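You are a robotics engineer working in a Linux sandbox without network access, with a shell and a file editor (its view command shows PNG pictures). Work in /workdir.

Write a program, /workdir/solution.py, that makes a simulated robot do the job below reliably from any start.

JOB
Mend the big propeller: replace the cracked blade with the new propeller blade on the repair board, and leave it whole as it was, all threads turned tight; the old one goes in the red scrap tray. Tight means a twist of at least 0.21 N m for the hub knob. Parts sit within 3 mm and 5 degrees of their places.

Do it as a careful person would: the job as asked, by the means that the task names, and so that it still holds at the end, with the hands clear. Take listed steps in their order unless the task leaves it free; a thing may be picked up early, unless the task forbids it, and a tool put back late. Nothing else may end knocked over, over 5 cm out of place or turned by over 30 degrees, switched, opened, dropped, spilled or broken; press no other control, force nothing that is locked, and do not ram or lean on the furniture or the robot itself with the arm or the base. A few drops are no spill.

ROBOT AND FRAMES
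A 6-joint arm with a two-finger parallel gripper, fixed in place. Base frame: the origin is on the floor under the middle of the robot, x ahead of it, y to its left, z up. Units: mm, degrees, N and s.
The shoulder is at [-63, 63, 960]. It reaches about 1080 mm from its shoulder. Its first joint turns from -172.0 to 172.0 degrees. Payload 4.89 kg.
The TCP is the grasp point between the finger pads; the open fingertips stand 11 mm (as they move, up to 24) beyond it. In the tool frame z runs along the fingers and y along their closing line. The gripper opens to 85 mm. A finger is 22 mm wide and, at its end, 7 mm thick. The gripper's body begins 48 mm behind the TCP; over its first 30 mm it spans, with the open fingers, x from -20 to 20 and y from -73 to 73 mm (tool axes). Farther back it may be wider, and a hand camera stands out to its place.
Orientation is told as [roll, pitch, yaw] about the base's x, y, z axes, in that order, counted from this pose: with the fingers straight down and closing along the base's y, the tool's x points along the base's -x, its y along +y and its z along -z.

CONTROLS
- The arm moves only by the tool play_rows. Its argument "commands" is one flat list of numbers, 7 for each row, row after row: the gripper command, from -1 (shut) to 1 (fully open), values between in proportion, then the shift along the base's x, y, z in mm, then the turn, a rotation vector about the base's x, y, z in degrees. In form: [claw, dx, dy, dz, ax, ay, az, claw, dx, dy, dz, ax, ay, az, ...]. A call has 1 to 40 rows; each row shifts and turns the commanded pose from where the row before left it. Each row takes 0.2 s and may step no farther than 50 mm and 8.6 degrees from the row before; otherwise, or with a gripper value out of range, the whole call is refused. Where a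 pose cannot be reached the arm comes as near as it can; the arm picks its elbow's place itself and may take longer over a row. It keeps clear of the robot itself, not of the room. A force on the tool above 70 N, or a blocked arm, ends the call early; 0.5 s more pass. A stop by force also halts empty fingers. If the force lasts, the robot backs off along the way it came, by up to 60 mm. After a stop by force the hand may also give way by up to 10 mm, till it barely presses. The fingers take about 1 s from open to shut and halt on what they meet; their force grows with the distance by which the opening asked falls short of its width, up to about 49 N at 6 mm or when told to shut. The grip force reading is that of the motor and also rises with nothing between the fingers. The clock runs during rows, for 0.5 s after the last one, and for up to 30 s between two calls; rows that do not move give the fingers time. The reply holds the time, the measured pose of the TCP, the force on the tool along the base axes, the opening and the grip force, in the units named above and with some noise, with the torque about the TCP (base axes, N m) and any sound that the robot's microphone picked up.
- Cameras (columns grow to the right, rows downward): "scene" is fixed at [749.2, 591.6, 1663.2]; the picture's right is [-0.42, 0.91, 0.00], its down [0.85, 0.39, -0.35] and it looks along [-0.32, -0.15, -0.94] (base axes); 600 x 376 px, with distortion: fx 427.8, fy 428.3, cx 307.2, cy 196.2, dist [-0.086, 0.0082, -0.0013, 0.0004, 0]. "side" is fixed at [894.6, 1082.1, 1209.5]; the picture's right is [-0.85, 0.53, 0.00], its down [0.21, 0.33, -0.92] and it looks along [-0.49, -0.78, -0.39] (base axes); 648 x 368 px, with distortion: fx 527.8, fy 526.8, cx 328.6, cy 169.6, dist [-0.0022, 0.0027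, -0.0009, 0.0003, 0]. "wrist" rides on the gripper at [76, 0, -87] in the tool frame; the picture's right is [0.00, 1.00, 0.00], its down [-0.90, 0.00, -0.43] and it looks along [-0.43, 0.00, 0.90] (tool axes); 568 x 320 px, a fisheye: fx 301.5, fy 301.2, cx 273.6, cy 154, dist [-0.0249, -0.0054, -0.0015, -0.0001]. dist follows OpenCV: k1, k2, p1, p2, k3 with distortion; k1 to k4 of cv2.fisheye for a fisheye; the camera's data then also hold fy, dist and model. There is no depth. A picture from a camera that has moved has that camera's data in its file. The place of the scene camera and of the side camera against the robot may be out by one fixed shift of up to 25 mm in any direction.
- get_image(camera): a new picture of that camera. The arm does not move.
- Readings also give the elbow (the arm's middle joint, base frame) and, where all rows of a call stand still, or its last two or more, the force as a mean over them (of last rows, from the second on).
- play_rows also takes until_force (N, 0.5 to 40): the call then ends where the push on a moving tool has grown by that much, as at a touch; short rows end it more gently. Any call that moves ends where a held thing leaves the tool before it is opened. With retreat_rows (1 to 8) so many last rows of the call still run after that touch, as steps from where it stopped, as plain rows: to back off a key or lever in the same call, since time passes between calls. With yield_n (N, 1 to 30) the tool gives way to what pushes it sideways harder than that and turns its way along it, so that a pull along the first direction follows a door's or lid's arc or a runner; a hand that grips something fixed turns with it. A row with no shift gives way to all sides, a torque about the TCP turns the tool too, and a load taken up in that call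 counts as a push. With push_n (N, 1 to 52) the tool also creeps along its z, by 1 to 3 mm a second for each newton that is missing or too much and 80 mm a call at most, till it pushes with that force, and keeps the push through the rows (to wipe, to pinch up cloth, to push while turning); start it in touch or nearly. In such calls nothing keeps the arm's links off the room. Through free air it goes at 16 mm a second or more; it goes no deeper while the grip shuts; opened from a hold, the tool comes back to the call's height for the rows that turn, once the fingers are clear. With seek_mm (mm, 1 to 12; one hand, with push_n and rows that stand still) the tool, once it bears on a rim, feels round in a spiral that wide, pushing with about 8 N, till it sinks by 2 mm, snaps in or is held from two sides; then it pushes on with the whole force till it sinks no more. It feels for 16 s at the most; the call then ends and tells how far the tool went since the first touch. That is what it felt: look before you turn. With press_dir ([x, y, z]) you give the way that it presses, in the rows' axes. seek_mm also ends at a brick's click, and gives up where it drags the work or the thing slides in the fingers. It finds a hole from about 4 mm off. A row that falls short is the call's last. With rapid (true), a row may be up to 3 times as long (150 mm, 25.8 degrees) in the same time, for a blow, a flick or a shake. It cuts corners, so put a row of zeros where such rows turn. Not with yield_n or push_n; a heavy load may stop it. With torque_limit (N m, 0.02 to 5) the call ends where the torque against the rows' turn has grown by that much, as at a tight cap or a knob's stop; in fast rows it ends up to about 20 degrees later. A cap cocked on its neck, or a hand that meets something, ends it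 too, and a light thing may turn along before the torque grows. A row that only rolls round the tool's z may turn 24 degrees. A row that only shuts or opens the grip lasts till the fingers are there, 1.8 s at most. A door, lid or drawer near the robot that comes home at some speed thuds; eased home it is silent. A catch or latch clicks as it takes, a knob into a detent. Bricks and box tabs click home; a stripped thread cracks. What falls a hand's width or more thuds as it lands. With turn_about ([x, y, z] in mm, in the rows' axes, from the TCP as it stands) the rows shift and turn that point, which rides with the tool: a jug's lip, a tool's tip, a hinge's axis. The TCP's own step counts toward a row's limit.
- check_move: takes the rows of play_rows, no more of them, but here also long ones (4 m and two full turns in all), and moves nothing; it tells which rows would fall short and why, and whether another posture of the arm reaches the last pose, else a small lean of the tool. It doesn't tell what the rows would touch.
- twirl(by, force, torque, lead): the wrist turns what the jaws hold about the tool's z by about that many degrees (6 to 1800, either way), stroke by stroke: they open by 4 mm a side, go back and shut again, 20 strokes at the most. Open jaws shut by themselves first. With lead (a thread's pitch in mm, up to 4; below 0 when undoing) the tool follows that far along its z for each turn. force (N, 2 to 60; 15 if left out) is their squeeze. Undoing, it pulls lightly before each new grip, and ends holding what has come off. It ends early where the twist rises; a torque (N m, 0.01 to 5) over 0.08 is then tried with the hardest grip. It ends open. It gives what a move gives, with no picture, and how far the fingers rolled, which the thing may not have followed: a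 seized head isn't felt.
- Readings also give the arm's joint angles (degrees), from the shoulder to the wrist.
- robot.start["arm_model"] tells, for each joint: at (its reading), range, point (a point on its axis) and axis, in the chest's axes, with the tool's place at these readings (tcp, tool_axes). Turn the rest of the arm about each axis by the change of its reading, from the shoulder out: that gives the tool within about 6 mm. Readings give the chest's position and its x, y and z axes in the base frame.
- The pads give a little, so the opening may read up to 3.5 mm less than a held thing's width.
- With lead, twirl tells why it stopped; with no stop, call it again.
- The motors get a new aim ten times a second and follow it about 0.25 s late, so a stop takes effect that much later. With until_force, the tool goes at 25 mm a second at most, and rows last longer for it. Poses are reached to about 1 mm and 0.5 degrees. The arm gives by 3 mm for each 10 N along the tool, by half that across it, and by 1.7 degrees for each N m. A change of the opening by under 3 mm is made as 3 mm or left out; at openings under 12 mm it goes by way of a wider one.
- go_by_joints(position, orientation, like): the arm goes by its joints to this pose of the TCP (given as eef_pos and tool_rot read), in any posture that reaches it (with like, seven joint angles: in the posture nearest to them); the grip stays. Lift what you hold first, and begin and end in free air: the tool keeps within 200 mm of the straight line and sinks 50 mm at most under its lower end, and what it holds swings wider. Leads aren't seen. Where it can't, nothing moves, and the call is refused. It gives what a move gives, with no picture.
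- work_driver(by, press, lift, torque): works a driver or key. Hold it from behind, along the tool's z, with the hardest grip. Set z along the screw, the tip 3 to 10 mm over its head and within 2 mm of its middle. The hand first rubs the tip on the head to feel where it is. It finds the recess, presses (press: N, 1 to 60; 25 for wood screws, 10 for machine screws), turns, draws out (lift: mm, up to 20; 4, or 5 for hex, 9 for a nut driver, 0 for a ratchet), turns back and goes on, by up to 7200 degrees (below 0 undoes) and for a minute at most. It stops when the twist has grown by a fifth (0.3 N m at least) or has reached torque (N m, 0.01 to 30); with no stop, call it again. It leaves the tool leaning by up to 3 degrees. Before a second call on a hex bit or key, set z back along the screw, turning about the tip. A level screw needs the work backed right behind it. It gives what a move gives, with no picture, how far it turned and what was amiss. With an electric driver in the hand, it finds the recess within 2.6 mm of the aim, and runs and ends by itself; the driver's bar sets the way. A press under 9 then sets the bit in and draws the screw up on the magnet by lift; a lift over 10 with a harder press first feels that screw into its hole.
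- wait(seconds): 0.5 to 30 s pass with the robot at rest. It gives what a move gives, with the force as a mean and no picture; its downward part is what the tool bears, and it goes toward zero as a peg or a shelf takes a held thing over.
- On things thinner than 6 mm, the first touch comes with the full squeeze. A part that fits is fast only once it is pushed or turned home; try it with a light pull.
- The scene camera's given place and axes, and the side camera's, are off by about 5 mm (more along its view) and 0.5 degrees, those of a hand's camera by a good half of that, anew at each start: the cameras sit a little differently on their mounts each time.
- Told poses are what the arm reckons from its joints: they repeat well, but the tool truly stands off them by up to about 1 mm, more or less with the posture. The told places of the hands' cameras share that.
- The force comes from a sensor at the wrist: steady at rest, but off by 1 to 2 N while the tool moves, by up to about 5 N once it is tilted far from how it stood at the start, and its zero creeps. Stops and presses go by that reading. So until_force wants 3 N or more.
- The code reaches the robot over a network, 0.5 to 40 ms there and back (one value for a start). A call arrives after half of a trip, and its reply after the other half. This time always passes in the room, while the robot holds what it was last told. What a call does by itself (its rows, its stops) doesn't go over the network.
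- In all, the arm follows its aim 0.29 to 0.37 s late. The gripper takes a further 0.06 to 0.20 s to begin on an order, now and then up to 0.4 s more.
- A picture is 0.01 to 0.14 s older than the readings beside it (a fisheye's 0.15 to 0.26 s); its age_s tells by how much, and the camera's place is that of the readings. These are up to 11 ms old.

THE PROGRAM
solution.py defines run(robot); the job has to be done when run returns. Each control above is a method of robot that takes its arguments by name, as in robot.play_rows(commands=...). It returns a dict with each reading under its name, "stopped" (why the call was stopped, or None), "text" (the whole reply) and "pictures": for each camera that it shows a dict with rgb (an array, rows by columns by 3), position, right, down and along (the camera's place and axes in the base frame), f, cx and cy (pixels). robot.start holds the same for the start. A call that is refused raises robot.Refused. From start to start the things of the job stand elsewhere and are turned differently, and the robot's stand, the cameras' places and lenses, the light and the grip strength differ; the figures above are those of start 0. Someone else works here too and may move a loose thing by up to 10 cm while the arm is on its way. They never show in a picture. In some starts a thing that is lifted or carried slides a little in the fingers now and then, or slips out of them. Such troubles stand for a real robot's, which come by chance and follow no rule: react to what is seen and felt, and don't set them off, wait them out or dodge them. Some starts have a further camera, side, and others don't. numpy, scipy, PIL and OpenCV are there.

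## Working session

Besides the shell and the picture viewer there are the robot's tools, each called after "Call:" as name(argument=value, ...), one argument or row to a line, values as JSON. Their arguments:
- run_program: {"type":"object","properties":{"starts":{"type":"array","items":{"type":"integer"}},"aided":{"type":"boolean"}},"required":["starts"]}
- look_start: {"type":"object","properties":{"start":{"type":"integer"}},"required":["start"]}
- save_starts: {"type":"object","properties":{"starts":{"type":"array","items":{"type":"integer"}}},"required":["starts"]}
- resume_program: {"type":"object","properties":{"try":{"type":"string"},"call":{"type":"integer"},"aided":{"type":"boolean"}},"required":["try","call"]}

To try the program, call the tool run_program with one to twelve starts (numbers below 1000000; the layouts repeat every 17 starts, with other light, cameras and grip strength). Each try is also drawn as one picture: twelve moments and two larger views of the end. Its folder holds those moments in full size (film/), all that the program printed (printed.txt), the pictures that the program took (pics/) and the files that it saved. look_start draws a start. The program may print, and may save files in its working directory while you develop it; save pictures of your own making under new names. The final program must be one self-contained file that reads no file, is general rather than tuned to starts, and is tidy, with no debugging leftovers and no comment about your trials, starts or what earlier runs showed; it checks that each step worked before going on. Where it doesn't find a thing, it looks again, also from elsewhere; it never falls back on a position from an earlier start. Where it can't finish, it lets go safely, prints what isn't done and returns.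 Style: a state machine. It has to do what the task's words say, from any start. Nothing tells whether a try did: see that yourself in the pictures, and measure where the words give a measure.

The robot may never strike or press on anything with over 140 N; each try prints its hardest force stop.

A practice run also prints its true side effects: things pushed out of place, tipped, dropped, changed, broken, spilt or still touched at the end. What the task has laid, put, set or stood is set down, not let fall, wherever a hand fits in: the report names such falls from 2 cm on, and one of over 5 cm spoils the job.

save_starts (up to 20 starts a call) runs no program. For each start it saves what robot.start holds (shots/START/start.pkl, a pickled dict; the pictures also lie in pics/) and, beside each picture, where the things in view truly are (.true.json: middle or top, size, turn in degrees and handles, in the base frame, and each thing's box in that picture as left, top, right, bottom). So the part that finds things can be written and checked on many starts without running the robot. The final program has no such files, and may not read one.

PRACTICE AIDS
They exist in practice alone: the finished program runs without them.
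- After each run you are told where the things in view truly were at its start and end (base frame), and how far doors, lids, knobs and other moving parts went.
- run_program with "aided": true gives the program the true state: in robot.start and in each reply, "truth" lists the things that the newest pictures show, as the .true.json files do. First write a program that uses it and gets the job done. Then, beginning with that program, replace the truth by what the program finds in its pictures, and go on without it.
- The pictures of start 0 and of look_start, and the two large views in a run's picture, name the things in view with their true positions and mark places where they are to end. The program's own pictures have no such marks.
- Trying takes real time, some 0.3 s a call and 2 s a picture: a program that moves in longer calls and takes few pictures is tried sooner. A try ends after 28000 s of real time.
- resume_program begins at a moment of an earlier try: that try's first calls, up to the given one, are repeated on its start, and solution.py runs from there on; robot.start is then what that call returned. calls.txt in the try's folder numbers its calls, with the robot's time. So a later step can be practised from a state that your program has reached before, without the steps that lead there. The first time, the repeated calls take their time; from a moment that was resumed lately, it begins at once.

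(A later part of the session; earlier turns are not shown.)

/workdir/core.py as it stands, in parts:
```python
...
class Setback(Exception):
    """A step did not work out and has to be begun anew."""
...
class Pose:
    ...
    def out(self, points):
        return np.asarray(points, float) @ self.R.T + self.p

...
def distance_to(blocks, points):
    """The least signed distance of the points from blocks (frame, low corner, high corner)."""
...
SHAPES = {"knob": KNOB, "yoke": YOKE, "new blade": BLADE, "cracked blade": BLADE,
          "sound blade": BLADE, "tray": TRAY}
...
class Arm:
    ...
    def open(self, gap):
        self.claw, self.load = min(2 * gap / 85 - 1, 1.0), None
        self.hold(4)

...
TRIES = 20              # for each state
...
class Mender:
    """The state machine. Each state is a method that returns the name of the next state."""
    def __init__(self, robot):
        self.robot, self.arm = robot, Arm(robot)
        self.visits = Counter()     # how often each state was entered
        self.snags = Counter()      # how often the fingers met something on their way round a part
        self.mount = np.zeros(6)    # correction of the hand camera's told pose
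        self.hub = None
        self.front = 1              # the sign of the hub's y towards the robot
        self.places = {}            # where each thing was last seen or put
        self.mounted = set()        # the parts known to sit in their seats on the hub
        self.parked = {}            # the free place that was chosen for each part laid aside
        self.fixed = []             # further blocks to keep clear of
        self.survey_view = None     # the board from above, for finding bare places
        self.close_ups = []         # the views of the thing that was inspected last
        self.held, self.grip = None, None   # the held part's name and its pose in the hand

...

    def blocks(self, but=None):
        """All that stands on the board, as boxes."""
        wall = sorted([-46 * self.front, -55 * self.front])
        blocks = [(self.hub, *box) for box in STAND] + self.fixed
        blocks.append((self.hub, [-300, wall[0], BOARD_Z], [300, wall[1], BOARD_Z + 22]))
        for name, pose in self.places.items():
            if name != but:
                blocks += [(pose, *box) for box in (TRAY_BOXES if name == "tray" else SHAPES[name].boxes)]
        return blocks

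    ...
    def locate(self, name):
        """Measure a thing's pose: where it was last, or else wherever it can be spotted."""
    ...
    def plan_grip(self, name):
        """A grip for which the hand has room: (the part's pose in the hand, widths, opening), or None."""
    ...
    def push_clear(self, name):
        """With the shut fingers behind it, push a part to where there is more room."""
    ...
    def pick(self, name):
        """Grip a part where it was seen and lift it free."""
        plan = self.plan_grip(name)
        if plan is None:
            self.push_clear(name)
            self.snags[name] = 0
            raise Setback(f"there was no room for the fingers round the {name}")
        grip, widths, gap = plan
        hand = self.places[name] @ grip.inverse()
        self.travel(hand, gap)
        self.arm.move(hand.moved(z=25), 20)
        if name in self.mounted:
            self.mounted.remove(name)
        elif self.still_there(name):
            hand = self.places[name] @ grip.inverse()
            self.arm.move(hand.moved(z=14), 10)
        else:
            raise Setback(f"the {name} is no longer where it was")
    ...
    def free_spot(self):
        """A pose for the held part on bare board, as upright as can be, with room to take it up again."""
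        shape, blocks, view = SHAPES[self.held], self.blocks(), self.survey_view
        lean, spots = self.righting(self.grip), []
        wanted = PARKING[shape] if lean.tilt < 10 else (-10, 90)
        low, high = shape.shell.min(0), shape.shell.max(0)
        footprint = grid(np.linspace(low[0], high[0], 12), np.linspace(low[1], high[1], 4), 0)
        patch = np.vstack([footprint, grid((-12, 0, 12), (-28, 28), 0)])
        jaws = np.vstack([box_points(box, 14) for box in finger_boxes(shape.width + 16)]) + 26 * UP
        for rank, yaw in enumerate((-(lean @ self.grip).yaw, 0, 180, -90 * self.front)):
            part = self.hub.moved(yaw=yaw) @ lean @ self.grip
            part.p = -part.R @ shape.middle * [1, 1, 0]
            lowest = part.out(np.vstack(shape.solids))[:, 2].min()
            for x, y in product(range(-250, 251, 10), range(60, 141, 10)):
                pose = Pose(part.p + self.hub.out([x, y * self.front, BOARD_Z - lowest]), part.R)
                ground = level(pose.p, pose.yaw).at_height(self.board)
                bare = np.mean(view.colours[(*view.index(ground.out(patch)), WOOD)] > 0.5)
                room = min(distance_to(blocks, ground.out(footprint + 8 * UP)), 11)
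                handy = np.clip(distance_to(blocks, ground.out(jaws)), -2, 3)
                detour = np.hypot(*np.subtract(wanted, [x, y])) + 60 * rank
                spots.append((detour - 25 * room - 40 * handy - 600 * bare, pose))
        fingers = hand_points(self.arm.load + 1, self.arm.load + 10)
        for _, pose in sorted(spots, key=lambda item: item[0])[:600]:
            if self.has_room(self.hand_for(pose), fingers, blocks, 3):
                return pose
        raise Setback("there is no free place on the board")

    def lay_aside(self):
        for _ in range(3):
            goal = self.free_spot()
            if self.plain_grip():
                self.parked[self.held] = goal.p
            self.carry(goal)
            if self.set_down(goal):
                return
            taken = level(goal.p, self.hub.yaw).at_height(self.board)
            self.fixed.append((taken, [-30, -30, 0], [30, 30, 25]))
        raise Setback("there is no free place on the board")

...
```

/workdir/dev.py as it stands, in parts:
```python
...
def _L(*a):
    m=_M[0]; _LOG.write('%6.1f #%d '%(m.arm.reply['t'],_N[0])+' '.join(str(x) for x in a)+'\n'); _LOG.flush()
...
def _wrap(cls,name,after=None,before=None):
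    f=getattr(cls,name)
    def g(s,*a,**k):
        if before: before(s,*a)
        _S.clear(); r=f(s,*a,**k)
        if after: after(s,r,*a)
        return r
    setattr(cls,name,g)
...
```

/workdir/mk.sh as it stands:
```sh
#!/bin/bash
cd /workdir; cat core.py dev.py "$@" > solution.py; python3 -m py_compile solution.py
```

```bash
cd /workdir && python3 - <<'E'
s=open('core.py').read()
def rep(a,b):
    global s
    assert s.count(a)==1,(s.count(a),a)
    s=s.replace(a,b)
rep('''        self.fixed = []             # further blocks to keep clear of
''','''        self.fixed = []             # further blocks to keep clear of
        self.shunned = []           # blocks round places where a part would not go down
''')
rep('''        shape, blocks, view = SHAPES[self.held], self.blocks(), self.survey_view
''','''        shape, blocks, view = SHAPES[self.held], self.blocks() + self.shunned, self.survey_view
''')
rep('''            self.fixed.append((taken, [-30, -30, 0], [30, 30, 25]))
''','''            self.shunned.append((taken, [-30, -30, 0], [30, 30, 25]))
''')
rep('''        plan = self.plan_grip(name)
        if plan is None:
            self.push_clear(name)
''','''        plan = self.plan_grip(name)
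        if plan is None:
            for other in self.neighbours(name):
                self.locate(other)
            plan = self.plan_grip(name)
        if plan is None:
            self.push_clear(name)
''')
rep('''    def blocks(self, but=None):
''','''    def neighbours(self, name):
        """The loose things that were last seen close to where the fingers take a part."""
        near = self.places[name].out(SHAPES[name].solids[0])
        return [other for other, pose in self.places.items() if other != name and other not in self.mounted
                and distance_to([(pose, *box) for box in SHAPES[other].boxes], near) < 30]

    def blocks(self, but=None):
''')
open('core.py','w').write(s)
E
awk 'length>110{print FILENAME": "FNR": "length}' core.py; grep -n "self.fixed\|self.shunned" core.py; cat mkres.py res.py | head -40
```

```text
728:        self.fixed = []             # further blocks to keep clear of
729:        self.shunned = []           # blocks round places where a part would not go down
772:        self.mounted, self.fixed = {"knob", "yoke", "cracked blade", "sound blade"}, []
779:            self.fixed = [(spare, *box) for box in BLADE_RESTS]
983:        blocks = [(self.hub, *box) for box in STAND] + self.fixed
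1512:        shape, blocks, view = SHAPES[self.held], self.blocks() + self.shunned, self.survey_view
1546:            self.shunned.append((taken, [-30, -30, 0], [30, 30, 25]))
"""mkres.py run:call:state ... -> res.py, a harness that restores the program's knowledge for resume_program"""
import sys,glob,pickle,numpy as np
T={}
for a in sys.argv[1:]:
    run,call,state=a.split(':'); run=glob.glob('runs/'+run)[0]; call=int(call)
    fs=sorted(glob.glob(run+'/i*.pkl'),key=lambda f:int(f.split('/i')[-1][:-4])); ds=[(int(f.split('/i')[-1][:-4]),f) for f in fs]
    d=pickle.load(open([f for n,f in ds if n>call][0],'rb')); pl={}; rests=None
    for n,f in ds:
        if n>call+3: break
        p=pickle.load(open(f,'rb'))['places']; pl.update(p)
        if rests is None and 'new blade' in p: rests=p['new blade']
    pl.update(d['places']); L=lambda x:[np.round(y,5).tolist() for y in x]
    t=[float(l.split()[1]) for l in open(run+'/calls.txt') if int(l.split()[0])==call][0]
    T[t]=dict(state=state,hub=L(d['hub']),mount=np.round(d['mount'],3).tolist(),places={k:L(v) for k,v in pl.items()},rests=L(rests))
open('res.py','w').write('''

_T=%r
def _resume(m):
    t=_T[min(_T,key=lambda t:abs(t-m.robot.start['t']))]
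    m.set_hub(Pose(*t['hub'])); m.mount=np.array(t['mount']); m.places={k:Pose(*v) for k,v in t['places'].items()}
    m.mounted={k for k,p in m.places.items() if k in SEATS and np.linalg.norm(p.p-m.seat(k).p)<.7}
    m.fixed=[(Pose(*t['rests']),*b) for b in BLADE_RESTS]
    m.arm.claw=2*m.arm.gap/85-1; m.survey_view=m.overview(0)
    return t['state']
Mender.survey=_resume
'''%T)


_T={685.5: {'state': 'scrap_blade', 'hub': [[668.32621, 498.18791, 820.8], [[0.70634, 0.70787, 0.0], [-0.70787, 0.70634, -0.0], [-0.0, 0.0, 1.0]]], 'mount': [-0.335, 0.179, 2.012, -0.263, -0.067, 0.081], 'places': {'yoke': [[593.78818, 446.21613, 766.50631], [[0.70839, 0.70582, 0.0], [-0.70582, 0.70839, -0.0], [-0.0, -0.0, 1.0]]], 'sound blade': [[650.66774, 515.88475, 812.3], [[-0.70634, -0.70787, 0.0], [0.70787, -0.70634, -0.0], [0.0, -0.0, 1.0]]], 'knob': [[590.7222, 378.02037, 769.79288], [[0.71832, 0.69571, -0.0], [-0.69571, 0.71832, -0.0], [0.0, 0.0, 1.0]]], 'cracked blade': [[652.00716, 447.44538, 843.99713], [[0.79547, 0.60598, 0.00316], [-0.60595, 0.79547, -0.00679], [-0.00663, 0.00349, 0.99997]]], 'tray': [[711.94762, 284.90455, 761.59484], [[0.70647, 0.70774, -0.0], [-0.70774, 0.70647, -0.0], [-0.0, 0.0, 1.0]]], 'new blade': [[410.5175, 586.72738, 777.70108], [[0.70537, 0.70884, -0.0], [-0.70884, 0.70537, 0.0], [0.0, -0.0, 1.0]]]}, 'rests': [[410.5175, 586.72738, 777.70108], [[0.70537, 0.70884, -0.0], [-0.70884, 0.70537, 0.0], [0.0, -0.0, 1.0]]]}, 714.6: {'state': 'scrap_blade', 'hub': [[631.9511, 605.47355, 821.1], [[0.70759, 0.70663, 0.0], [-0.70663, 0.70759, -0.0], [-0.0, 0.0, 1.0]]], 'mount': [-1.603, -1.181, 5.01, -0.222, -0.149, -0.037], 'places': {'sound blade': [[614.2614, 623.13917, 812.6], [[-0.70759, -0.70663, 0.0], [0.70663, -0.70759, -0.0], [0.0, -0.0, 1.0]]], 'knob':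 [[553.95201, 485.83272, 769.43322], [[0.69533, 0.71869, -0.0], [-0.71869, 0.69533, 0.0], [0.0, 0.0, 1.0]]], 'cracked blade': [[615.87281, 554.40375, 844.41631], [[0.80072, 0.59902, 0.0034], [-0.59901, 0.80073, -0.00472], [-0.00555, 0.00175, 0.99998]]], 'yoke': [[557.07415, 552.16975, 766.31541], [[0.70972, 0.70448, 0.0], [-0.70448, 0.70972, 0.0], [-0.0, -0.0, 1.0]]], 'tray': [[675.54903, 392.41087, 761.66867], [[0.70727, 0.70694, -0.0], [-0.70694, 0.70727, -0.0], [-0.0, 0.0, 1.0]]], 'new blade': [[373.88127, 693.26651, 777.80331], [[0.7068, 0.70742, -0.0], [-0.70742, 0.7068, 0.0], [0.0, -0.0, 1.0]]]}, 'rests': [[373.88127, 693.26651, 777.80331], [[0.7068, 0.70742, -0.0], [-0.70742, 0.7068, 0.0], [0.0, -0.0, 1.0]]]}, 767.5: {'state': 'fit_blade', 'hub': [[668.28688, 497.67568, 820.2], [[0.7046, 0.70961, -0.0], [-0.70961, 0.7046, -0.0], [-0.0, 0.0, 1.0]]], 'mount': [-1.87, -1.333, -0.09, -0.14, -0.112, -0.038], 'places': {'yoke': [[592.85862, 445.06271, 766.53474], [[0.70669, 0.70752, 0.0], [-0.70752, 0.70669, -0.0], [-0.0, -0.0, 1.0]]], 'sound blade': [[650.67199, 515.41591, 811.7], [[-0.7046, -0.70961, -0.0], [0.70961, -0.7046, -0.0], [0.0, -0.0, 1.0]]], 'knob': [[590.57975, 377.73363, 769.02323], [[0.70704, 0.70718, -0.0], [-0.70718, 0.70704, 0.0], [0.0, 0.0, 1.0]]], 'cracked blade': [[662.09715, 359.26942, 774.50694], [[0.70474, -0.66394, -0.25007], [-0.70531, -0.69376, -0.14574], [-0.07672, 0.27908, -0.9572]]], 'tray': [[711.35494, 284.52561, 761.14939], [[0.70448, 0.70972, 0.0], [-0.70972, 0.70448, 0.0], [0.0, -0.0, 1.0]]], 'new blade': [[411.03612, 586.00937, 776.83618], [[0.69227, 0.72164, -0.0], [-0.72164, 0.69227, 0.0], [0.0, -0.0, 1.0]]]}, 'rests': [[410.97002, 585.75215, 777.34429], [[0.70387, 0.71033, -0.0], [-0.71033, 0.70387, 0.0], [0.0, 0.0, 1.0]]]}, 886.4: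 {'state': 'fit_blade', 'hub': [[702.98278, 463.16716, 820.7], [[0.70534, 0.70887, -0.0], [-0.70887, 0.70534, -0.0], [0.0, 0.0, 1.0]]], 'mount': [-1.143, 1.332, 4.272, -0.061, 0.119, 0.319], 'places': {'cracked blade': [[695.96242, 300.24809, 771.26462], [[0.70476, 0.70944, -0.0], [-0.70944, 0.70476, 0.0], [0.0, -0.0, 1.0]]], 'yoke': [[629.48874, 410.11714, 766.37772], [[0.70656, 0.70766, 0.0], [-0.70766, 0.70656, -0.0], [-0.0, 0.0, 1.0]]], 'knob': [[626.7199, 344.15078, 769.16537], [[0.7081, 0.70611, -0.0], [-0.70611, 0.7081, -0.0], [0.0, 0.0, 1.0]]], 'sound blade': [[685.34932, 480.88893, 812.2], [[-0.70534, -0.70887, -0.0], [0.70887, -0.70534, -0.0], [-0.0, -0.0, 1.0]]], 'tray': [[746.9877, 249.87874, 761.72277], [[0.7065, 0.70771, -0.0], [-0.70771, 0.7065, -0.0], [0.0, 0.0, 1.0]]], 'new blade': [[491.02604, 584.24352, 766.84939], [[0.69626, 0.71779, -0.0], [-0.71779, 0.69626, 0.0], [0.0, -0.0, 1.0]]]}, 'rests': [[446.03328, 551.05699, 777.09505], [[0.70563, 0.70858, -0.0], [-0.70858, 0.70563, 0.0], [0.0, -0.0, 1.0]]]}}
def _resume(m):
    t=_T[min(_T,key=lambda t:abs(t-m.robot.start['t']))]
    m.set_hub(Pose(*t['hub'])); m.mount=np.array(t['mount']); m.places={k:Pose(*v) for k,v in t['places'].items()}
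    m.mounted={k for k,p in m.places.items() if k in SEATS and np.linalg.norm(p.p-m.seat(k).p)<.7}
    m.fixed=[(Pose(*t['rests']),*b) for b in BLADE_RESTS]
    m.arm.claw=2*m.arm.gap/85-1; m.survey_view=m.overview(0)
    return t['state']
Mender.survey=_resume
```

```bash
cd /workdir && cp core.py core_v11.py && cat > d2.py <<'E'

DROP_MAX=1; DROP_RATE=1.3; TRIES=20; _CAP=900; _WALL=2400
_sd=Mender.set_down; _ca=Mender.carry; _F={}
def _sd2(s,goal):
    if s.held in('knob','yoke') and s.held not in _F:
        _F[s.held]=1; return False
    return _sd(s,goal)
def _ca2(s,*a):
    if _F.get(s.held)==1:
        _F[s.held]=2; s.arm.open(s.arm.gap+8); _L('DROP forced'); raise Setback('dropped')
    return _ca(s,*a)
Mender.set_down=_sd2; Mender.carry=_ca2
_wrap(Mender,'neighbours',lambda s,r,n:_L('  neighbours',n,r))
E
./mk.sh drop.py d2.py
```

```text
(no output)
```

Call:
run_program(
  starts=[1737,1738,1739,1740,1741,1742],
  aided=true,
)

```text
start 1737: the program ran to its end; ended at 855 s after 581 calls; force stops 0; side effects: none; picture: runs/050_start1737/film.png
truly, at the start (base frame, mm): propeller blade middle [705.0, 603.0, 812.0], turned 135.0 degrees; propeller blade middle [567.0, 571.0, 778.0], turned -45.0 degrees; hub yoke middle [774.0, 534.0, 820.0], turned -45.0 degrees; hub knob middle [774.0, 534.0, 832.0], turned -45.0 degrees; cracked blade middle [843.0, 465.0, 812.0], turned -45.0 degrees; scrap top [817.0, 322.0, 766.0], turned -45.0 degrees; repair board middle [732.0, 491.0, 767.0], turned -45.0 degrees; red scrap tray middle [817.0, 322.0, 775.0], turned -45.0 degrees; propeller stand middle [774.0, 534.0, 797.0], turned -45.0 degrees
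truly, at the end (base frame, mm): propeller blade middle [706.0, 603.0, 812.0], turned 135.0 degrees; propeller blade middle [843.0, 465.0, 812.0], turned -45.0 degrees; hub yoke middle [774.0, 533.0, 820.0], turned -45.0 degrees; hub knob middle [774.0, 534.0, 838.0], turned 171.0 degrees; cracked blade middle [818.0, 322.0, 772.0], turned -45.0 degrees; scrap top [817.0, 322.0, 766.0], turned -45.0 degrees; propeller stand middle [774.0, 534.0, 797.0], turned -45.0 degrees; repair board middle [732.0, 491.0, 767.0], turned -45.0 degrees; aisle side small motor middle [857.0, 708.0, 857.0], turned to 0.0 degrees (shut 0.0, open 360.0); aisle side propeller middle [842.0, 715.0, 870.0], turned -45.0 degrees; red scrap tray middle [817.0, 322.0, 775.0], turned -45.0 degrees; lock nut middle [1054.0, 655.0, 877.0], turned -45.0 degrees; outer propeller middle [1054.0, 639.0, 870.0], turned -45.0 degrees; outer small motor middle [1054.0, 655.0, 857.0], turned to -0.0 degrees (shut 0.0, open 360.0); phone middle [818.0, 851.0, 828.0], turned -48.0 degrees; cream flight battery middle [937.0, 809.0, 881.0], turned -45.0 degrees
truly, parts that move: aisle side small motor turns from 0 (shut) to 360 (open) degrees: 0 at the start, 0 to 0 on the way, 0 at the end; outer small motor turns from 0 (shut) to 360 (open) degrees: -0 at the start, -0 to -0 on the way, -0 at the end; battery strap turns from 0 (shut) to 150 (open) degrees: -0 at the start, -0 to -0 on the way, -0 at the end; phone stand turns from 0 (shut) to 44 (open) degrees: 44 at the start, 44 to 44 on the way, 44 at the end; phone power button slides from 0 (shut) to 1 (open) mm: -0 at the start, -0 to -0 on the way, -0 at the end; aisle side heavy motor turns from 0 (shut) to 360 (open) degrees: 0 at the start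, 0 to 0 on the way, 0 at the end; receiver record button slides from 0 (shut) to 1 (open) mm: -0 at the start, -0 to -0 on the way, -0 at the end; inner whip aerial turns from 0 (shut) to 75 (open) degrees: -0 at the start, -0 to -0 on the way, -0 at the end

start 1738: the program ran to its end; ended at 878 s after 555 calls; force stops 0; side effects: none; picture: runs/050_start1738/film.png
truly, at the start (base frame, mm): propeller blade middle [634.0, 532.0, 812.0], turned 135.0 degrees; propeller blade middle [496.0, 500.0, 778.0], turned -45.0 degrees; hub yoke middle [703.0, 463.0, 820.0], turned -45.0 degrees; hub knob middle [703.0, 463.0, 832.0], turned -45.0 degrees; cracked blade middle [772.0, 395.0, 812.0], turned -45.0 degrees; scrap top [746.0, 251.0, 766.0], turned -45.0 degrees; red scrap tray middle [746.0, 251.0, 775.0], turned -45.0 degrees
truly, at the end (base frame, mm): propeller blade middle [635.0, 532.0, 812.0], turned 134.0 degrees; propeller blade middle [773.0, 394.0, 812.0], turned -45.0 degrees; hub yoke middle [704.0, 463.0, 820.0], turned -45.0 degrees; hub knob middle [704.0, 463.0, 838.0], turned -170.0 degrees; cracked blade middle [746.0, 250.0, 772.0], turned -45.0 degrees; scrap top [745.0, 251.0, 766.0], turned -45.0 degrees; propeller stand middle [704.0, 463.0, 797.0], turned -45.0 degrees; repair board middle [661.0, 421.0, 767.0], turned -45.0 degrees; aisle side small motor middle [786.0, 637.0, 857.0], turned to 0.0 degrees (shut 0.0, open 360.0); aisle side propeller middle [771.0, 644.0, 870.0], turned -45.0 degrees; red scrap tray middle [745.0, 251.0, 775.0], turned -45.0 degrees; lock nut middle [983.0, 585.0, 877.0], turned -45.0 degrees; outer propeller middle [983.0, 569.0, 870.0], turned -45.0 degrees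; outer small motor middle [983.0, 585.0, 857.0], turned to -0.0 degrees (shut 0.0, open 360.0); phone middle [747.0, 781.0, 828.0], turned -48.0 degrees; cream flight battery middle [866.0, 738.0, 881.0], turned -45.0 degrees
truly, parts that move: aisle side small motor turns from 0 (shut) to 360 (open) degrees: 0 at the start, 0 to 0 on the way, 0 at the end; outer small motor turns from 0 (shut) to 360 (open) degrees: -0 at the start, -0 to -0 on the way, -0 at the end; battery strap turns from 0 (shut) to 150 (open) degrees: -0 at the start, -0 to -0 on the way, -0 at the end; phone stand turns from 0 (shut) to 44 (open) degrees: 44 at the start, 44 to 44 on the way, 44 at the end; receiver channel button slides from 0 (shut) to 1 (open) mm: -0 at the start, -0 to -0 on the way, -0 at the end; phone power button slides from 0 (shut) to 1 (open) mm: -0 at the start, -0 to -0 on the way, -0 at the end; aisle side heavy motor turns from 0 (shut) to 360 (open) degrees: 0 at the start, 0 to 0 on the way, 0 at the end; receiver record button slides from 0 (shut) to 1 (open) mm: -0 at the start, -0 to -0 on the way, -0 at the end

start 1739: the program ran to its end; ended at 1288 s after 901 calls; force stops 0; side effects: dr knob is still touched; picture: runs/050_start1739/film.png
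truly, at the start (base frame, mm): propeller blade middle [635.0, 674.0, 812.0], turned 135.0 degrees; propeller blade middle [497.0, 642.0, 778.0], turned -45.0 degrees; hub yoke middle [704.0, 605.0, 820.0], turned -45.0 degrees; hub knob middle [704.0, 605.0, 832.0], turned -45.0 degrees; cracked blade middle [773.0, 536.0, 812.0], turned -45.0 degrees; scrap top [746.0, 392.0, 766.0], turned -45.0 degrees
truly, at the end (base frame, mm): propeller blade middle [635.0, 674.0, 812.0], turned 135.0 degrees; propeller blade middle [496.0, 641.0, 778.0], turned -46.0 degrees; hub yoke middle [704.0, 605.0, 820.0], turned -45.0 degrees; hub knob middle [630.0, 538.0, 793.0], turned -129.0 degrees; cracked blade middle [772.0, 535.0, 812.0], turned -45.0 degrees; scrap top [746.0, 392.0, 766.0], turned -45.0 degrees; repair board middle [661.0, 562.0, 767.0], turned -45.0 degrees; propeller stand middle [704.0, 605.0, 797.0], turned -45.0 degrees; red scrap tray middle [746.0, 392.0, 775.0], turned -45.0 degrees; aisle side small motor middle [787.0, 778.0, 857.0], turned to 0.0 degrees (shut 0.0, open 360.0); lock nut middle [787.0, 778.0, 877.0], turned -45.0 degrees; aisle side propeller middle [771.0, 785.0, 870.0], turned -45.0 degrees; phone middle [747.0, 922.0, 828.0], turned -48.0 degrees; outer small motor middle [984.0, 726.0, 857.0], turned to -0.0 degrees (shut 0.0, open 360.0); outer propeller middle [983.0, 710.0, 870.0], turned -45.0 degrees; lock nut middle [984.0, 726.0, 877.0], turned -45.0 degrees
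truly, parts that move: aisle side small motor turns from 0 (shut) to 360 (open) degrees: 0 at the start, 0 to 0 on the way, 0 at the end; outer small motor turns from 0 (shut) to 360 (open) degrees: -0 at the start, -0 to -0 on the way, -0 at the end; phone stand turns from 0 (shut) to 44 (open) degrees: 44 at the start, 44 to 44 on the way, 44 at the end; phone power button slides from 0 (shut) to 1 (open) mm: -0 at the start, -0 to -0 on the way, -0 at the end; battery strap turns from 0 (shut) to 150 (open) degrees: -0 at the start, -0 to -0 on the way, -0 at the end; aisle side heavy motor turns from 0 (shut) to 360 (open) degrees: 0 at the start, 0 to 0 on the way, 0 at the end; receiver record button slides from 0 (shut) to 1 (open) mm: -0 at the start, -0 to -0 on the way, -0 at the end; receiver channel button slides from 0 (shut) to 1 (open) mm: -0 at the start, -0 to -0 on the way, -0 at the end

start 1740: the program ran to its end; ended at 907 s after 554 calls; force stops 0; side effects: none; picture: runs/050_start1740/film.png
truly, at the start (base frame, mm): propeller blade middle [599.0, 567.0, 812.0], turned 135.0 degrees; propeller blade middle [461.0, 536.0, 778.0], turned -45.0 degrees; hub yoke middle [668.0, 499.0, 820.0], turned -45.0 degrees; hub knob middle [668.0, 499.0, 832.0], turned -45.0 degrees; cracked blade middle [737.0, 430.0, 812.0], turned -45.0 degrees; scrap top [711.0, 286.0, 766.0], turned -45.0 degrees; red scrap tray middle [711.0, 286.0, 775.0], turned -45.0 degrees; repair board middle [626.0, 456.0, 767.0], turned -45.0 degrees; propeller stand middle [668.0, 499.0, 797.0], turned -45.0 degrees
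truly, at the end (base frame, mm): propeller blade middle [600.0, 568.0, 812.0], turned 134.0 degrees; propeller blade middle [737.0, 430.0, 812.0], turned -45.0 degrees; hub yoke middle [668.0, 499.0, 820.0], turned -45.0 degrees; hub knob middle [668.0, 499.0, 838.0], turned 158.0 degrees; cracked blade middle [711.0, 286.0, 768.0], turned -45.0 degrees; scrap top [711.0, 286.0, 766.0], turned -45.0 degrees; propeller stand middle [668.0, 499.0, 797.0], turned -45.0 degrees; repair board middle [626.0, 456.0, 767.0], turned -45.0 degrees; lock nut middle [751.0, 672.0, 877.0], turned -45.0 degrees; aisle side small motor middle [751.0, 672.0, 857.0], turned to 0.0 degrees (shut 0.0, open 360.0); aisle side propeller middle [736.0, 679.0, 870.0], turned -45.0 degrees; red scrap tray middle [711.0, 286.0, 775.0], turned -45.0 degrees; outer propeller middle [948.0, 604.0, 870.0], turned -45.0 degrees; outer small motor middle [948.0, 620.0, 857.0], turned to -0.0 degrees (shut 0.0, open 360.0); phone middle [711.0, 816.0, 828.0], turned -48.0 degrees; cream flight battery middle [830.0, 773.0, 881.0], turned -45.0 degrees
truly, parts that move: aisle side small motor turns from 0 (shut) to 360 (open) degrees: 0 at the start, 0 to 0 on the way, 0 at the end; outer small motor turns from 0 (shut) to 360 (open) degrees: -0 at the start, -0 to -0 on the way, -0 at the end; battery strap turns from 0 (shut) to 150 (open) degrees: -0 at the start, -0 to -0 on the way, -0 at the end; receiver power button slides from 0 (shut) to 1 (open) mm: -0 at the start, -0 to -0 on the way, -0 at the end; receiver search button slides from 0 (shut) to 1 (open) mm: -0 at the start, -0 to -0 on the way, -0 at the end; receiver band button slides from 0 (shut) to 1 (open) mm: -0 at the start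, -0 to -0 on the way, -0 at the end; phone power button slides from 0 (shut) to 1 (open) mm: -0 at the start, -0 to -0 on the way, -0 at the end; aisle side heavy motor turns from 0 (shut) to 360 (open) degrees: 0 at the start, 0 to 0 on the way, 0 at the end

start 1741: the program ran to its end; ended at 714 s after 463 calls; force stops 0; side effects: none; picture: runs/050_start1741/film.png
truly, at the start (base frame, mm): propeller blade middle [564.0, 674.0, 812.0], turned 135.0 degrees; propeller blade middle [426.0, 642.0, 778.0], turned -45.0 degrees; hub yoke middle [633.0, 605.0, 820.0], turned -45.0 degrees; hub knob middle [633.0, 605.0, 832.0], turned -45.0 degrees; cracked blade middle [702.0, 536.0, 812.0], turned -45.0 degrees; scrap top [675.0, 392.0, 766.0], turned -45.0 degrees; repair board middle [590.0, 562.0, 767.0], turned -45.0 degrees; propeller stand middle [633.0, 605.0, 797.0], turned -45.0 degrees
truly, at the end (base frame, mm): propeller blade middle [564.0, 674.0, 812.0], turned 135.0 degrees; propeller blade middle [702.0, 535.0, 812.0], turned -45.0 degrees; hub yoke middle [633.0, 604.0, 820.0], turned -45.0 degrees; hub knob middle [633.0, 604.0, 838.0], turned -9.0 degrees; cracked blade middle [676.0, 392.0, 772.0], turned -45.0 degrees; scrap top [675.0, 392.0, 766.0], turned -45.0 degrees; propeller stand middle [633.0, 604.0, 797.0], turned -45.0 degrees; repair board middle [590.0, 562.0, 767.0], turned -45.0 degrees; lock nut middle [716.0, 778.0, 877.0], turned -45.0 degrees; aisle side small motor middle [716.0, 778.0, 857.0], turned to 0.0 degrees (shut 0.0, open 360.0); aisle side propeller middle [700.0, 785.0, 870.0], turned -45.0 degrees; red scrap tray middle [675.0, 392.0, 775.0], turned -45.0 degrees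; lock nut middle [913.0, 726.0, 877.0], turned -45.0 degrees; outer propeller middle [913.0, 710.0, 870.0], turned -45.0 degrees; outer small motor middle [913.0, 726.0, 857.0], turned to -0.0 degrees (shut 0.0, open 360.0); phone middle [676.0, 922.0, 828.0], turned -48.0 degrees
truly, parts that move: aisle side small motor turns from 0 (shut) to 360 (open) degrees: 0 at the start, 0 to 0 on the way, 0 at the end; outer small motor turns from 0 (shut) to 360 (open) degrees: -0 at the start, -0 to -0 on the way, -0 at the end; battery strap turns from 0 (shut) to 150 (open) degrees: -0 at the start, -0 to -0 on the way, -0 at the end; receiver power button slides from 0 (shut) to 1 (open) mm: -0 at the start, -0 to -0 on the way, -0 at the end; receiver search button slides from 0 (shut) to 1 (open) mm: -0 at the start, -0 to -0 on the way, -0 at the end; receiver band button slides from 0 (shut) to 1 (open) mm: -0 at the start, -0 to -0 on the way, -0 at the end; phone power button slides from 0 (shut) to 1 (open) mm: -0 at the start, -0 to -0 on the way, -0 at the end; inner whip aerial turns from 0 (shut) to 75 (open) degrees: -0 at the start, -0 to -0 on the way, -0 at the end

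start 1742: the program ran to its end; ended at 749 s after 467 calls; force stops 0; side effects: none; picture: runs/050_start1742/film.png
truly, at the start (base frame, mm): propeller blade middle [670.0, 567.0, 812.0], turned 135.0 degrees; propeller blade middle [532.0, 536.0, 778.0], turned -45.0 degrees; hub yoke middle [739.0, 499.0, 820.0], turned -45.0 degrees; hub knob middle [739.0, 499.0, 832.0], turned -45.0 degrees; cracked blade middle [808.0, 430.0, 812.0], turned -45.0 degrees; scrap top [781.0, 286.0, 766.0], turned -45.0 degrees; propeller nut middle [326.0, 888.0, 907.0], turned -45.0 degrees; aisle side heavy motor middle [326.0, 888.0, 860.0], turned to 0.0 degrees (shut 0.0, open 360.0)
truly, at the end (base frame, mm): propeller blade middle [670.0, 568.0, 812.0], turned 134.0 degrees; propeller blade middle [807.0, 429.0, 812.0], turned -45.0 degrees; hub yoke middle [739.0, 498.0, 820.0], turned -45.0 degrees; hub knob middle [739.0, 498.0, 838.0], turned -176.0 degrees; cracked blade middle [782.0, 285.0, 772.0], turned -45.0 degrees; scrap top [781.0, 286.0, 766.0], turned -45.0 degrees; propeller stand middle [739.0, 498.0, 797.0], turned -45.0 degrees; repair board middle [696.0, 456.0, 767.0], turned -45.0 degrees; lock nut middle [822.0, 672.0, 877.0], turned -45.0 degrees; aisle side small motor middle [822.0, 672.0, 857.0], turned to 0.0 degrees (shut 0.0, open 360.0); aisle side propeller middle [806.0, 679.0, 870.0], turned -45.0 degrees; red scrap tray middle [781.0, 286.0, 775.0], turned -45.0 degrees; lock nut middle [1019.0, 620.0, 877.0], turned -45.0 degrees; outer propeller middle [1019.0, 604.0, 870.0], turned -45.0 degrees; outer small motor middle [1019.0, 620.0, 857.0], turned to -0.0 degrees (shut 0.0, open 360.0);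 phone middle [782.0, 816.0, 828.0], turned -48.0 degrees
truly, parts that move: aisle side heavy motor turns from 0 (shut) to 360 (open) degrees: 0 at the start, 0 to 0 on the way, 0 at the end; aisle side small motor turns from 0 (shut) to 360 (open) degrees: 0 at the start, 0 to 0 on the way, 0 at the end; outer small motor turns from 0 (shut) to 360 (open) degrees: -0 at the start, -0 to -0 on the way, -0 at the end; battery strap turns from 0 (shut) to 150 (open) degrees: -0 at the start, -0 to -0 on the way, -0 at the end; phone stand turns from 0 (shut) to 44 (open) degrees: 44 at the start, 44 to 44 on the way, 44 at the end; receiver record button slides from 0 (shut) to 1 (open) mm: -0 at the start, -0 to -0 on the way, -0 at the end; phone power button slides from 0 (shut) to 1 (open) mm: -0 at the start, -0 to -0 on the way, -0 at the end; inner whip aerial turns from 0 (shut) to 75 (open) degrees: -0 at the start, -0 to -0 on the way, -0 at the end
```

```bash
cd /workdir && ls && cat lh.py && python3 lh.py 050_start1739 704 605 park_knob | head -70 | cut -c1-200
```

```text
__pycache__
core.py
core_v10.py
core_v11.py
core_v2.py
core_v3.py
core_v4.py
core_v5.py
core_v6.py
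core_v7.py
core_v8.py
core_v9.py
d2.py
dev.py
drop.py
end.py
exp.py
fl.sh
flip0.py
flip1.py
flip2.py
geo.py
lg.sh
lh.py
lib.py
meas.py
meas2.py
mk.sh
mkres.py
mont.py
pics
rep.py
res.py
rp.sh
runs
shots
show.py
skew.py
solution.py
start0
stop.py
t1.py
t10.py
t11.py
t12.py
t13.py
t14.py
t15.py
t16.py
t17.py
t18.py
t19.py
t2.py
t3.py
t4.py
t5.py
t6.py
t7.py
t8.py
t9.py
v
vis.py
import sys,re,numpy as np
from scipy.spatial.transform import Rotation as R
run,hx,hy,state=sys.argv[1],float(sys.argv[2]),float(sys.argv[3]),sys.argv[4]
H=R.from_euler('z',-45,degrees=True).as_matrix(); on=False
for l in open(f'runs/{run}/log.txt'):
    if '==' in l: on=state in l; continue
    if not on or 'inspect tray' in l or 'hub True' in l or 'spot' in l or 'marks' in l or 'there tray' in l: continue
    def f(m):
        v=[float(x) for x in re.split('[ |]',m.group(1))]
        if v[2]<500: return m.group(0)
        p=H.T@(np.array(v[:3])-[hx,hy,762]); return '<%.0f %.0f %.1f|%.0f %.0f %.0f>'%(*p,v[3],v[4],v[5]+45)
    l=re.sub(r'\[([-\d. ]+\|[-\d. ]+)\]',f,l); l=re.sub(r'np.float64\((\d+)\.\d+\)',r'\1',l).replace('there was no room for the fingers round the','noroom').replace('cracked blade','cb')
    print(l[7:150].rstrip())
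#103   inspect knob True 0.77 0.77 <-1 -65 8.2|180 -0 0> err [0.2 0.4 1.5] yaw -101 tilt 180
#104   plan knob ([0.0 0.0 -22.3|165.1 24.0 -33.2], (27, 27), 43)
#109   there knob True [0.65] <0 -64 8.2|180 0 0> err [1.4 0.4 1.5] yaw -101 tilt 180
#113   grip knob [] [-0.2 -0.0 -22.2|165.1 24.0 -33.2] err [-14.9   5.1  31.3] yaw -101 tilt 180
#114   free [-10.0 -100.0 -44.0|109.4 58.5 -73.3] hand [7.6 -100.0 -30.5|0.0 52.0 0.0]
#116     short row 5, 6, 7, 8, 9, 10, 11, 12, 13, 14, 15, 16, 17, 18, 19, 20, 21, 22, 23, 24 (row
#117     short row 5, 6, 7, 8, 9, 10, 11, 12, 13, 14, 15, 16, 17, 18, 19, 20, 21, 22, 23, 24 (row
#118     short row 5, 6, 7, 8, 9, 10, 11, 12, 13, 14, 15, 16, 17, 18, 19, 20, 21, 22, 23, 24 (row
#119     short row 5, 6, 7, 8, 9, 10, 11, 12, 13, 14, 15, 16, 17, 18, 19, 20, 21, 22, 23, 24 (row
#120     short row 5, 6, 7, 8, 9, 10, 11, 12, 13, 14, 15, 16, 17, 18, 19, 20, 21, 22, 23, 24 (row
#121     short row 5, 6, 7, 8, 9, 10, 11, 12, 13, 14, 15, 16, 17, 18, 19, 20, 21, 22, 23, 24 (row
#122     short row 5, 6, 7, 8, 9, 10, 11, 12, 13, 14, 15, 16, 17, 18, 19, 20, 21, 22, 23, 24 (row
#123     short row 5, 6, 7, 8, 9, 10, 11, 12, 13, 14, 15, 16, 17, 18, 19, 20, 21, 22, 23, 24 (row
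#124     short row 5, 6, 7, 8, 9, 10, 11, 12, 13, 14, 15, 16, 17, 18, 19, 20, 21, 22, 23, 24 (row
#125     short row 2, 3, 4, 5, 6, 7, 8, 9, 10 (row 2: joint 3 at its end (1 is at the shoulder);
#125 PRINT park_knob: there is no free place on the board
#126     short row 5, 6, 7, 8, 9, 10, 11, 12, 13, 14, 15, 16, 17, 18, 19, 20, 21, 22, 23, 24 (row
#127     short row 5, 6, 7, 8, 9, 10, 11, 12, 13, 14, 15, 16, 17, 18, 19, 20, 21, 22, 23, 24 (row
#128     short row 5, 6, 7, 8, 9, 10, 11, 12, 13, 14, 15, 16, 17, 18, 19, 20, 21, 22, 23, 24 (row
#129     short row 5, 6, 7, 8, 9, 10, 11, 12, 13, 14, 15, 16, 17, 18, 19, 20, 21, 22, 23, 24 (row
#130     short row 5, 6, 7, 8, 9, 10, 11, 12, 13, 14, 15, 16, 17, 18, 19, 20, 21, 22, 23, 24 (row
#131     short row 5, 6, 7, 8, 9, 10, 11, 12, 13, 14, 15, 16, 17, 18, 19, 20, 21, 22, 23, 24 (row
#132     short row 5, 6, 7, 8, 9, 10, 11, 12, 13, 14, 15, 16, 17, 18, 19, 20, 21, 22, 23, 24 (row
#133     short row 5, 6, 7, 8, 9, 10, 11, 12, 13, 14, 15, 16, 17, 18, 19, 20, 21, 22, 23, 24 (row
#134     short row 5, 6, 7, 8, 9, 10, 11, 12, 13, 14, 15, 16, 17, 18, 19, 20, 21, 22, 23, 24 (row
#135     short row 2, 3, 4, 5, 6, 7, 8, 9, 10 (row 2: joint 3 at its end (1 is at the shoulder);
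#135 PRINT clearing the hand: there is no free place on the board
#136     short row 5, 6, 7, 8, 9, 10, 11, 12, 13, 14, 15, 16, 17, 18, 19, 20, 21, 22, 23, 24 (row
#137     short row 5, 6, 7, 8, 9, 10, 11, 12, 13, 14, 15, 16, 17, 18, 19, 20, 21, 22, 23, 24 (row
#138     short row 5, 6, 7, 8, 9, 10, 11, 12, 13, 14, 15, 16, 17, 18, 19, 20, 21, 22, 23, 24 (row
#139     short row 5, 6, 7, 8, 9, 10, 11, 12, 13, 14, 15, 16, 17, 18, 19, 20, 21, 22, 23, 24 (row
#140     short row 5, 6, 7, 8, 9, 10, 11, 12, 13, 14, 15, 16, 17, 18, 19, 20, 21, 22, 23, 24 (row
#141     short row 5, 6, 7, 8, 9, 10, 11, 12, 13, 14, 15, 16, 17, 18, 19, 20, 21, 22, 23, 24 (row
#142     short row 5, 6, 7, 8, 9, 10, 11, 12, 13, 14, 15, 16, 17, 18, 19, 20, 21, 22, 23, 24 (row
#143     short row 5, 6, 7, 8, 9, 10, 11, 12, 13, 14, 15, 16, 17, 18, 19, 20, 21, 22, 23, 24 (row
#144     short row 5, 6, 7, 8, 9, 10, 11, 12, 13, 14, 15, 16, 17, 18, 19, 20, 21, 22, 23, 24 (row
#145     short row 2, 3, 4, 5, 6, 7, 8, 9, 10 (row 2: joint 3 at its end (1 is at the shoulder);
#145 PRINT clearing the hand: there is no free place on the board
#146     touch at <7 -99 27.7|0 52 0> goal z 763.2 [1.0, 1.5, -0.3]
#146   let go knob <-10 -99 14.2|110 58 -73> hand <7 -99 27.7|0 52 0>
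#162   inspect knob True 0.88 0.88 <-9 -98 12.9|0 -88 -0> err [-0.6  1.5 -0.1] yaw -135 tilt 90
#163   plan knob ([-0.0 0.0 -18.0|0.0 -90.0 0.0], (27, 27), 43)
#168   there knob True [0.61] <-9 -99 13.8|0 -88 -0> err [-0.9  1.1  0.8] yaw -135 tilt 90
#172   grip knob [] [0.0 -0.0 -18.6|0.0 -90.0 0.0] err [-1.1  1.1 18.5] yaw -135 tilt 90
#173     short row 14, 15, 16, 17, 18, 19, 20, 21, 22, 23, 24, 25, 26, 27, 28, 29, 30 (row 14: jo
#174     short row 14, 15, 16, 17, 18, 19, 20, 21, 22, 23, 24, 25, 26, 27, 28, 29, 30 (row 14: jo
#175     short row 14, 15, 16, 17, 18, 19, 20, 21, 22, 23, 24, 25, 26, 27, 28, 29, 30 (row 14: jo
#176     short row 14, 15, 16, 17, 18, 19, 20, 21, 22, 23, 24, 25, 26, 27, 28, 29, 30, 31 (row 14
#177     short row 15, 16, 17, 18, 19, 20, 21, 22, 23, 24, 25, 26, 27, 28, 29, 30 (row 15: joint
#178     short row 14, 15, 16, 17, 18, 19, 20, 21, 22, 23, 24, 25, 26, 27, 28, 29, 30, 31 (row 14
#179     short row 14, 15, 16, 17, 18, 19, 20, 21, 22, 23, 24, 25, 26, 27, 28, 29, 31 (row 14: jo
#180     short row 15, 16, 17, 18, 19, 20, 21, 22, 23, 24, 25, 26, 27, 28, 29, 30 (row 15: joint
#180 PRINT park_knob: there is no free place on the board
#181     short row 14, 15, 16, 17, 18, 19, 20, 21, 22, 23, 24, 25, 26, 27, 28, 29, 30 (row 14: jo
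#182     short row 14, 15, 16, 17, 18, 19, 20, 21, 22, 23, 24, 25, 26, 27, 28, 29, 30 (row 14: jo
#183     short row 14, 15, 16, 17, 18, 19, 20, 21, 22, 23, 24, 25, 26, 27, 28, 29, 30 (row 14: jo
#184     short row 14, 15, 16, 17, 18, 19, 20, 21, 22, 23, 24, 25, 26, 27, 28, 29, 30, 31 (row 14
#185     short row 15, 16, 17, 18, 19, 20, 21, 22, 23, 24, 25, 26, 27, 28, 29, 30 (row 15: joint
#186     short row 14, 15, 16, 17, 18, 19, 20, 21, 22, 23, 24, 25, 26, 27, 28, 29, 30, 31 (row 14
#187     short row 14, 15, 16, 17, 18, 19, 20, 21, 22, 23, 24, 25, 26, 27, 28, 29, 31 (row 14: jo
#188     short row 15, 16, 17, 18, 19, 20, 21, 22, 23, 24, 25, 26, 27, 28, 29, 30 (row 15: joint
#188 PRINT clearing the hand: there is no free place on the board
#189     short row 14, 15, 16, 17, 18, 19, 20, 21, 22, 23, 24, 25, 26, 27, 28, 29, 30 (row 14: jo
#190     short row 14, 15, 16, 17, 18, 19, 20, 21, 22, 23, 24, 25, 26, 27, 28, 29, 30 (row 14: jo
#191     short row 14, 15, 16, 17, 18, 19, 20, 21, 22, 23, 24, 25, 26, 27, 28, 29, 30 (row 14: jo
#192     short row 14, 15, 16, 17, 18, 19, 20, 21, 22, 23, 24, 25, 26, 27, 28, 29, 30, 31 (row 14
#193     short row 15, 16, 17, 18, 19, 20, 21, 22, 23, 24, 25, 26, 27, 28, 29, 30 (row 15: joint
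#194     short row 14, 15, 16, 17, 18, 19, 20, 21, 22, 23, 24, 25, 26, 27, 28, 29, 30, 31 (row 14
#195     short row 14, 15, 16, 17, 18, 19, 20, 21, 22, 23, 24, 25, 26, 27, 28, 29, 31 (row 14: jo
#196     short row 15, 16, 17, 18, 19, 20, 21, 22, 23, 24, 25, 26, 27, 28, 29, 30 (row 15: joint
```

```bash
cd /workdir && wc -l core.py && cp core.py solution.py && grep -n "def \|^class " core.py
```

```text
1625 core.py
19:class Setback(Exception):
25:def turn(vector):
29:def euler(angles):
33:def wrap(angle):
37:def ramp(x, zero, one):
41:class Pose:
44:    def __init__(self, p, R=np.eye(3)):
47:    def __matmul__(self, other):
50:    def inverse(self):
53:    def out(self, points):
56:    def into(self, points):
59:    def moved(self, x=0, y=0, z=0, roll=0, pitch=0, yaw=0):
63:    def raised(self, height):
66:    def at_height(self, z):
70:    def angles(self):
74:    def yaw(self):
78:    def tilt(self):
82:    def rotation(self):
86:def level(p, yaw):
90:def face_up(pose):
95:def outwards(pose):
100:def between(a, b, share):
105:def box_points(box, spacing):
113:def distance_to(blocks, points):
128:def finger_reach(gap):
133:def finger_boxes(gap):
150:def hand_points(*gaps):
160:class View:
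163:    def __init__(self, picture, mount=np.zeros(6), hand=None, gap=None, gains=1.0):
192:    def project(self, points, pose=None):
210:    def on_plane(self, pixels, z):
217:    def cover(self, mask, points, margin):
223:    def without(self, solids):
229:    def index(self, points):
234:    def sample(self, channel, pixels):
242:def slab(x0, x1, width, z0, z1, corner):
249:def circle(x, z, radius, count):
254:def blade_section(x, chord, thickness, twist, z):
260:def outline(solid, eye, spacing, keep=None):
279:def holes(channel, places, half, eye):
313:def yoke_edges(eye):
319:def knob_edges(eye):
323:def hub_edges(eye):
330:def plate_edges(end):
336:def root_edges(eye):
340:def wing_edges(eye):
348:def blade_edges(eye):
353:def tray_edges(eye):
357:def grid(xs, ys, z):
361:class Shape:
370:    def __init__(self, solids, edges, probes, anchors, spot, yaws, half=(0, 0, 0), depth=0):
416:def likeness(sights, shape, origins, axes):
429:def polish(sights, shape, pose, spread):
443:def blobs(view, mask, shape, z):
457:def spot(sights, shape, heights, spread, near=None, radius=np.inf, count=5, allowed=None):
486:def crack_marks(view, pose):
494:def shows_hole(view, pose):
504:def find_edges(view, pose, edges, span):
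531:def adjust(views, edges, pose, spread, spans=(8, 5, 3, 2, 2), mount=None):
541:    def state(x):
545:    def misses(x):
571:class Arm:
574:    def __init__(self, robot):
580:    def take(self, reply):
586:    def pose(self):
590:    def gap(self):
593:    def wrist_zero(self, pose):
599:    def can_turn_to(self, pose):
602:    def path(self, goal, step, swing=7.5):
618:    def rows_to(self, goal, step):
623:    def reaches(self, goal):
634:    def play(self, rows, **options):
647:    def move(self, goal, step=40, touch=None):
666:    def hold(self, rows=2, **options):
670:    def open(self, gap):
674:    def grip(self, *widths):
688:    def twirl(self, **options):
693:    def look(self, mount):
715:class Mender:
718:    def __init__(self, robot):
734:    def run(self):
746:    def regain(self):
761:    def give_up(self, state):
767:    def survey(self):
782:    def unscrew_knob(self):
799:    def park_knob(self):
802:    def park_yoke(self):
805:    def scrap_blade(self):
824:    def fit_blade(self):
836:    def turn_blade_over(self):
849:    def fit_yoke(self):
857:    def fit_knob(self):
876:    def screw_knob_down(self):
895:    def tighten_knob(self):
902:    def check(self):
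915:    def straighten_blades(self):
930:    def board(self):
933:    def seat(self, name):
936:    def seated(self, name, height=0):
945:    def knob_on_stud(self):
948:    def droops(self):
954:    def in_work_area(self, points):
959:    def can_lie_at(self, name, pose):
966:    def place_in_tray(self):
970:    def in_tray(self):
974:    def neighbours(self, name):
980:    def blocks(self, but=None):
990:    def sights(self, views, name):
1002:    def look(self):
1010:    def look_from(self, hand):
1022:    def facing_board(self, x, y, z):
1026:    def overview(self, number):
1035:    def find_propeller(self):
1062:    def set_hub(self, pose):
1066:    def balance_colours(self):
1073:    def calibrate(self):
1090:    def fit_mount(self, views, height_spread, spans):
1098:    def knob_top(self):
1109:    def measure_hub(self, edges, x):
1120:    def blade_swing(self, name):
1133:    def locate(self, name):
1144:    def candidates(self, name, views, near, radius):
1151:    def search(self, name, view):
1156:    def inspect(self, name, guess, follow=True):
1188:    def knob_way_up(self, pose, view):
1199:    def still_there(self, name):
1208:    def reachable(self, hand, ahead):
1213:    def attitudes(name, pose):
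1221:    def canonical(self, name, pose):
1234:    def measure_grip(self):
1248:    def above(self, hand):
1252:    def rise(self):
1256:    def travel(self, goal, gap=None):
1266:    def has_room(self, hand, points, blocks, room):
1276:    def over_knob(self, yaw, rise):
1280:    def go_round_knob(self):
1286:    def centre_on_hub(self):
1290:    def round_blade(self, name):
1299:    def hand_for(self, goal):
1305:    def righting(grip):
1311:    def grips(self, name):
1339:    def plan_grip(self, name):
1351:    def pushes(self, name):
1372:    def push_clear(self, name):
1397:    def pick(self, name):
1433:    def take_over(self, name, grip):
1438:    def plain_grip(self, slant=6):
1442:    def fetch(self, name, slant=6):
1450:    def clear_height(self, goal):
1464:    def carry(self, goal, above=12):
1484:    def set_down(self, goal):
1495:    def lower_here(self):
1499:    def let_go(self, place):
1510:    def free_spot(self):
1537:    def lay_aside(self):
1549:    def park(self, name):
1560:    def insert(self, depth):
1584:    def roll_over(self, blade):
1611:    def straighten(self, name):
1624:def run(robot):
```

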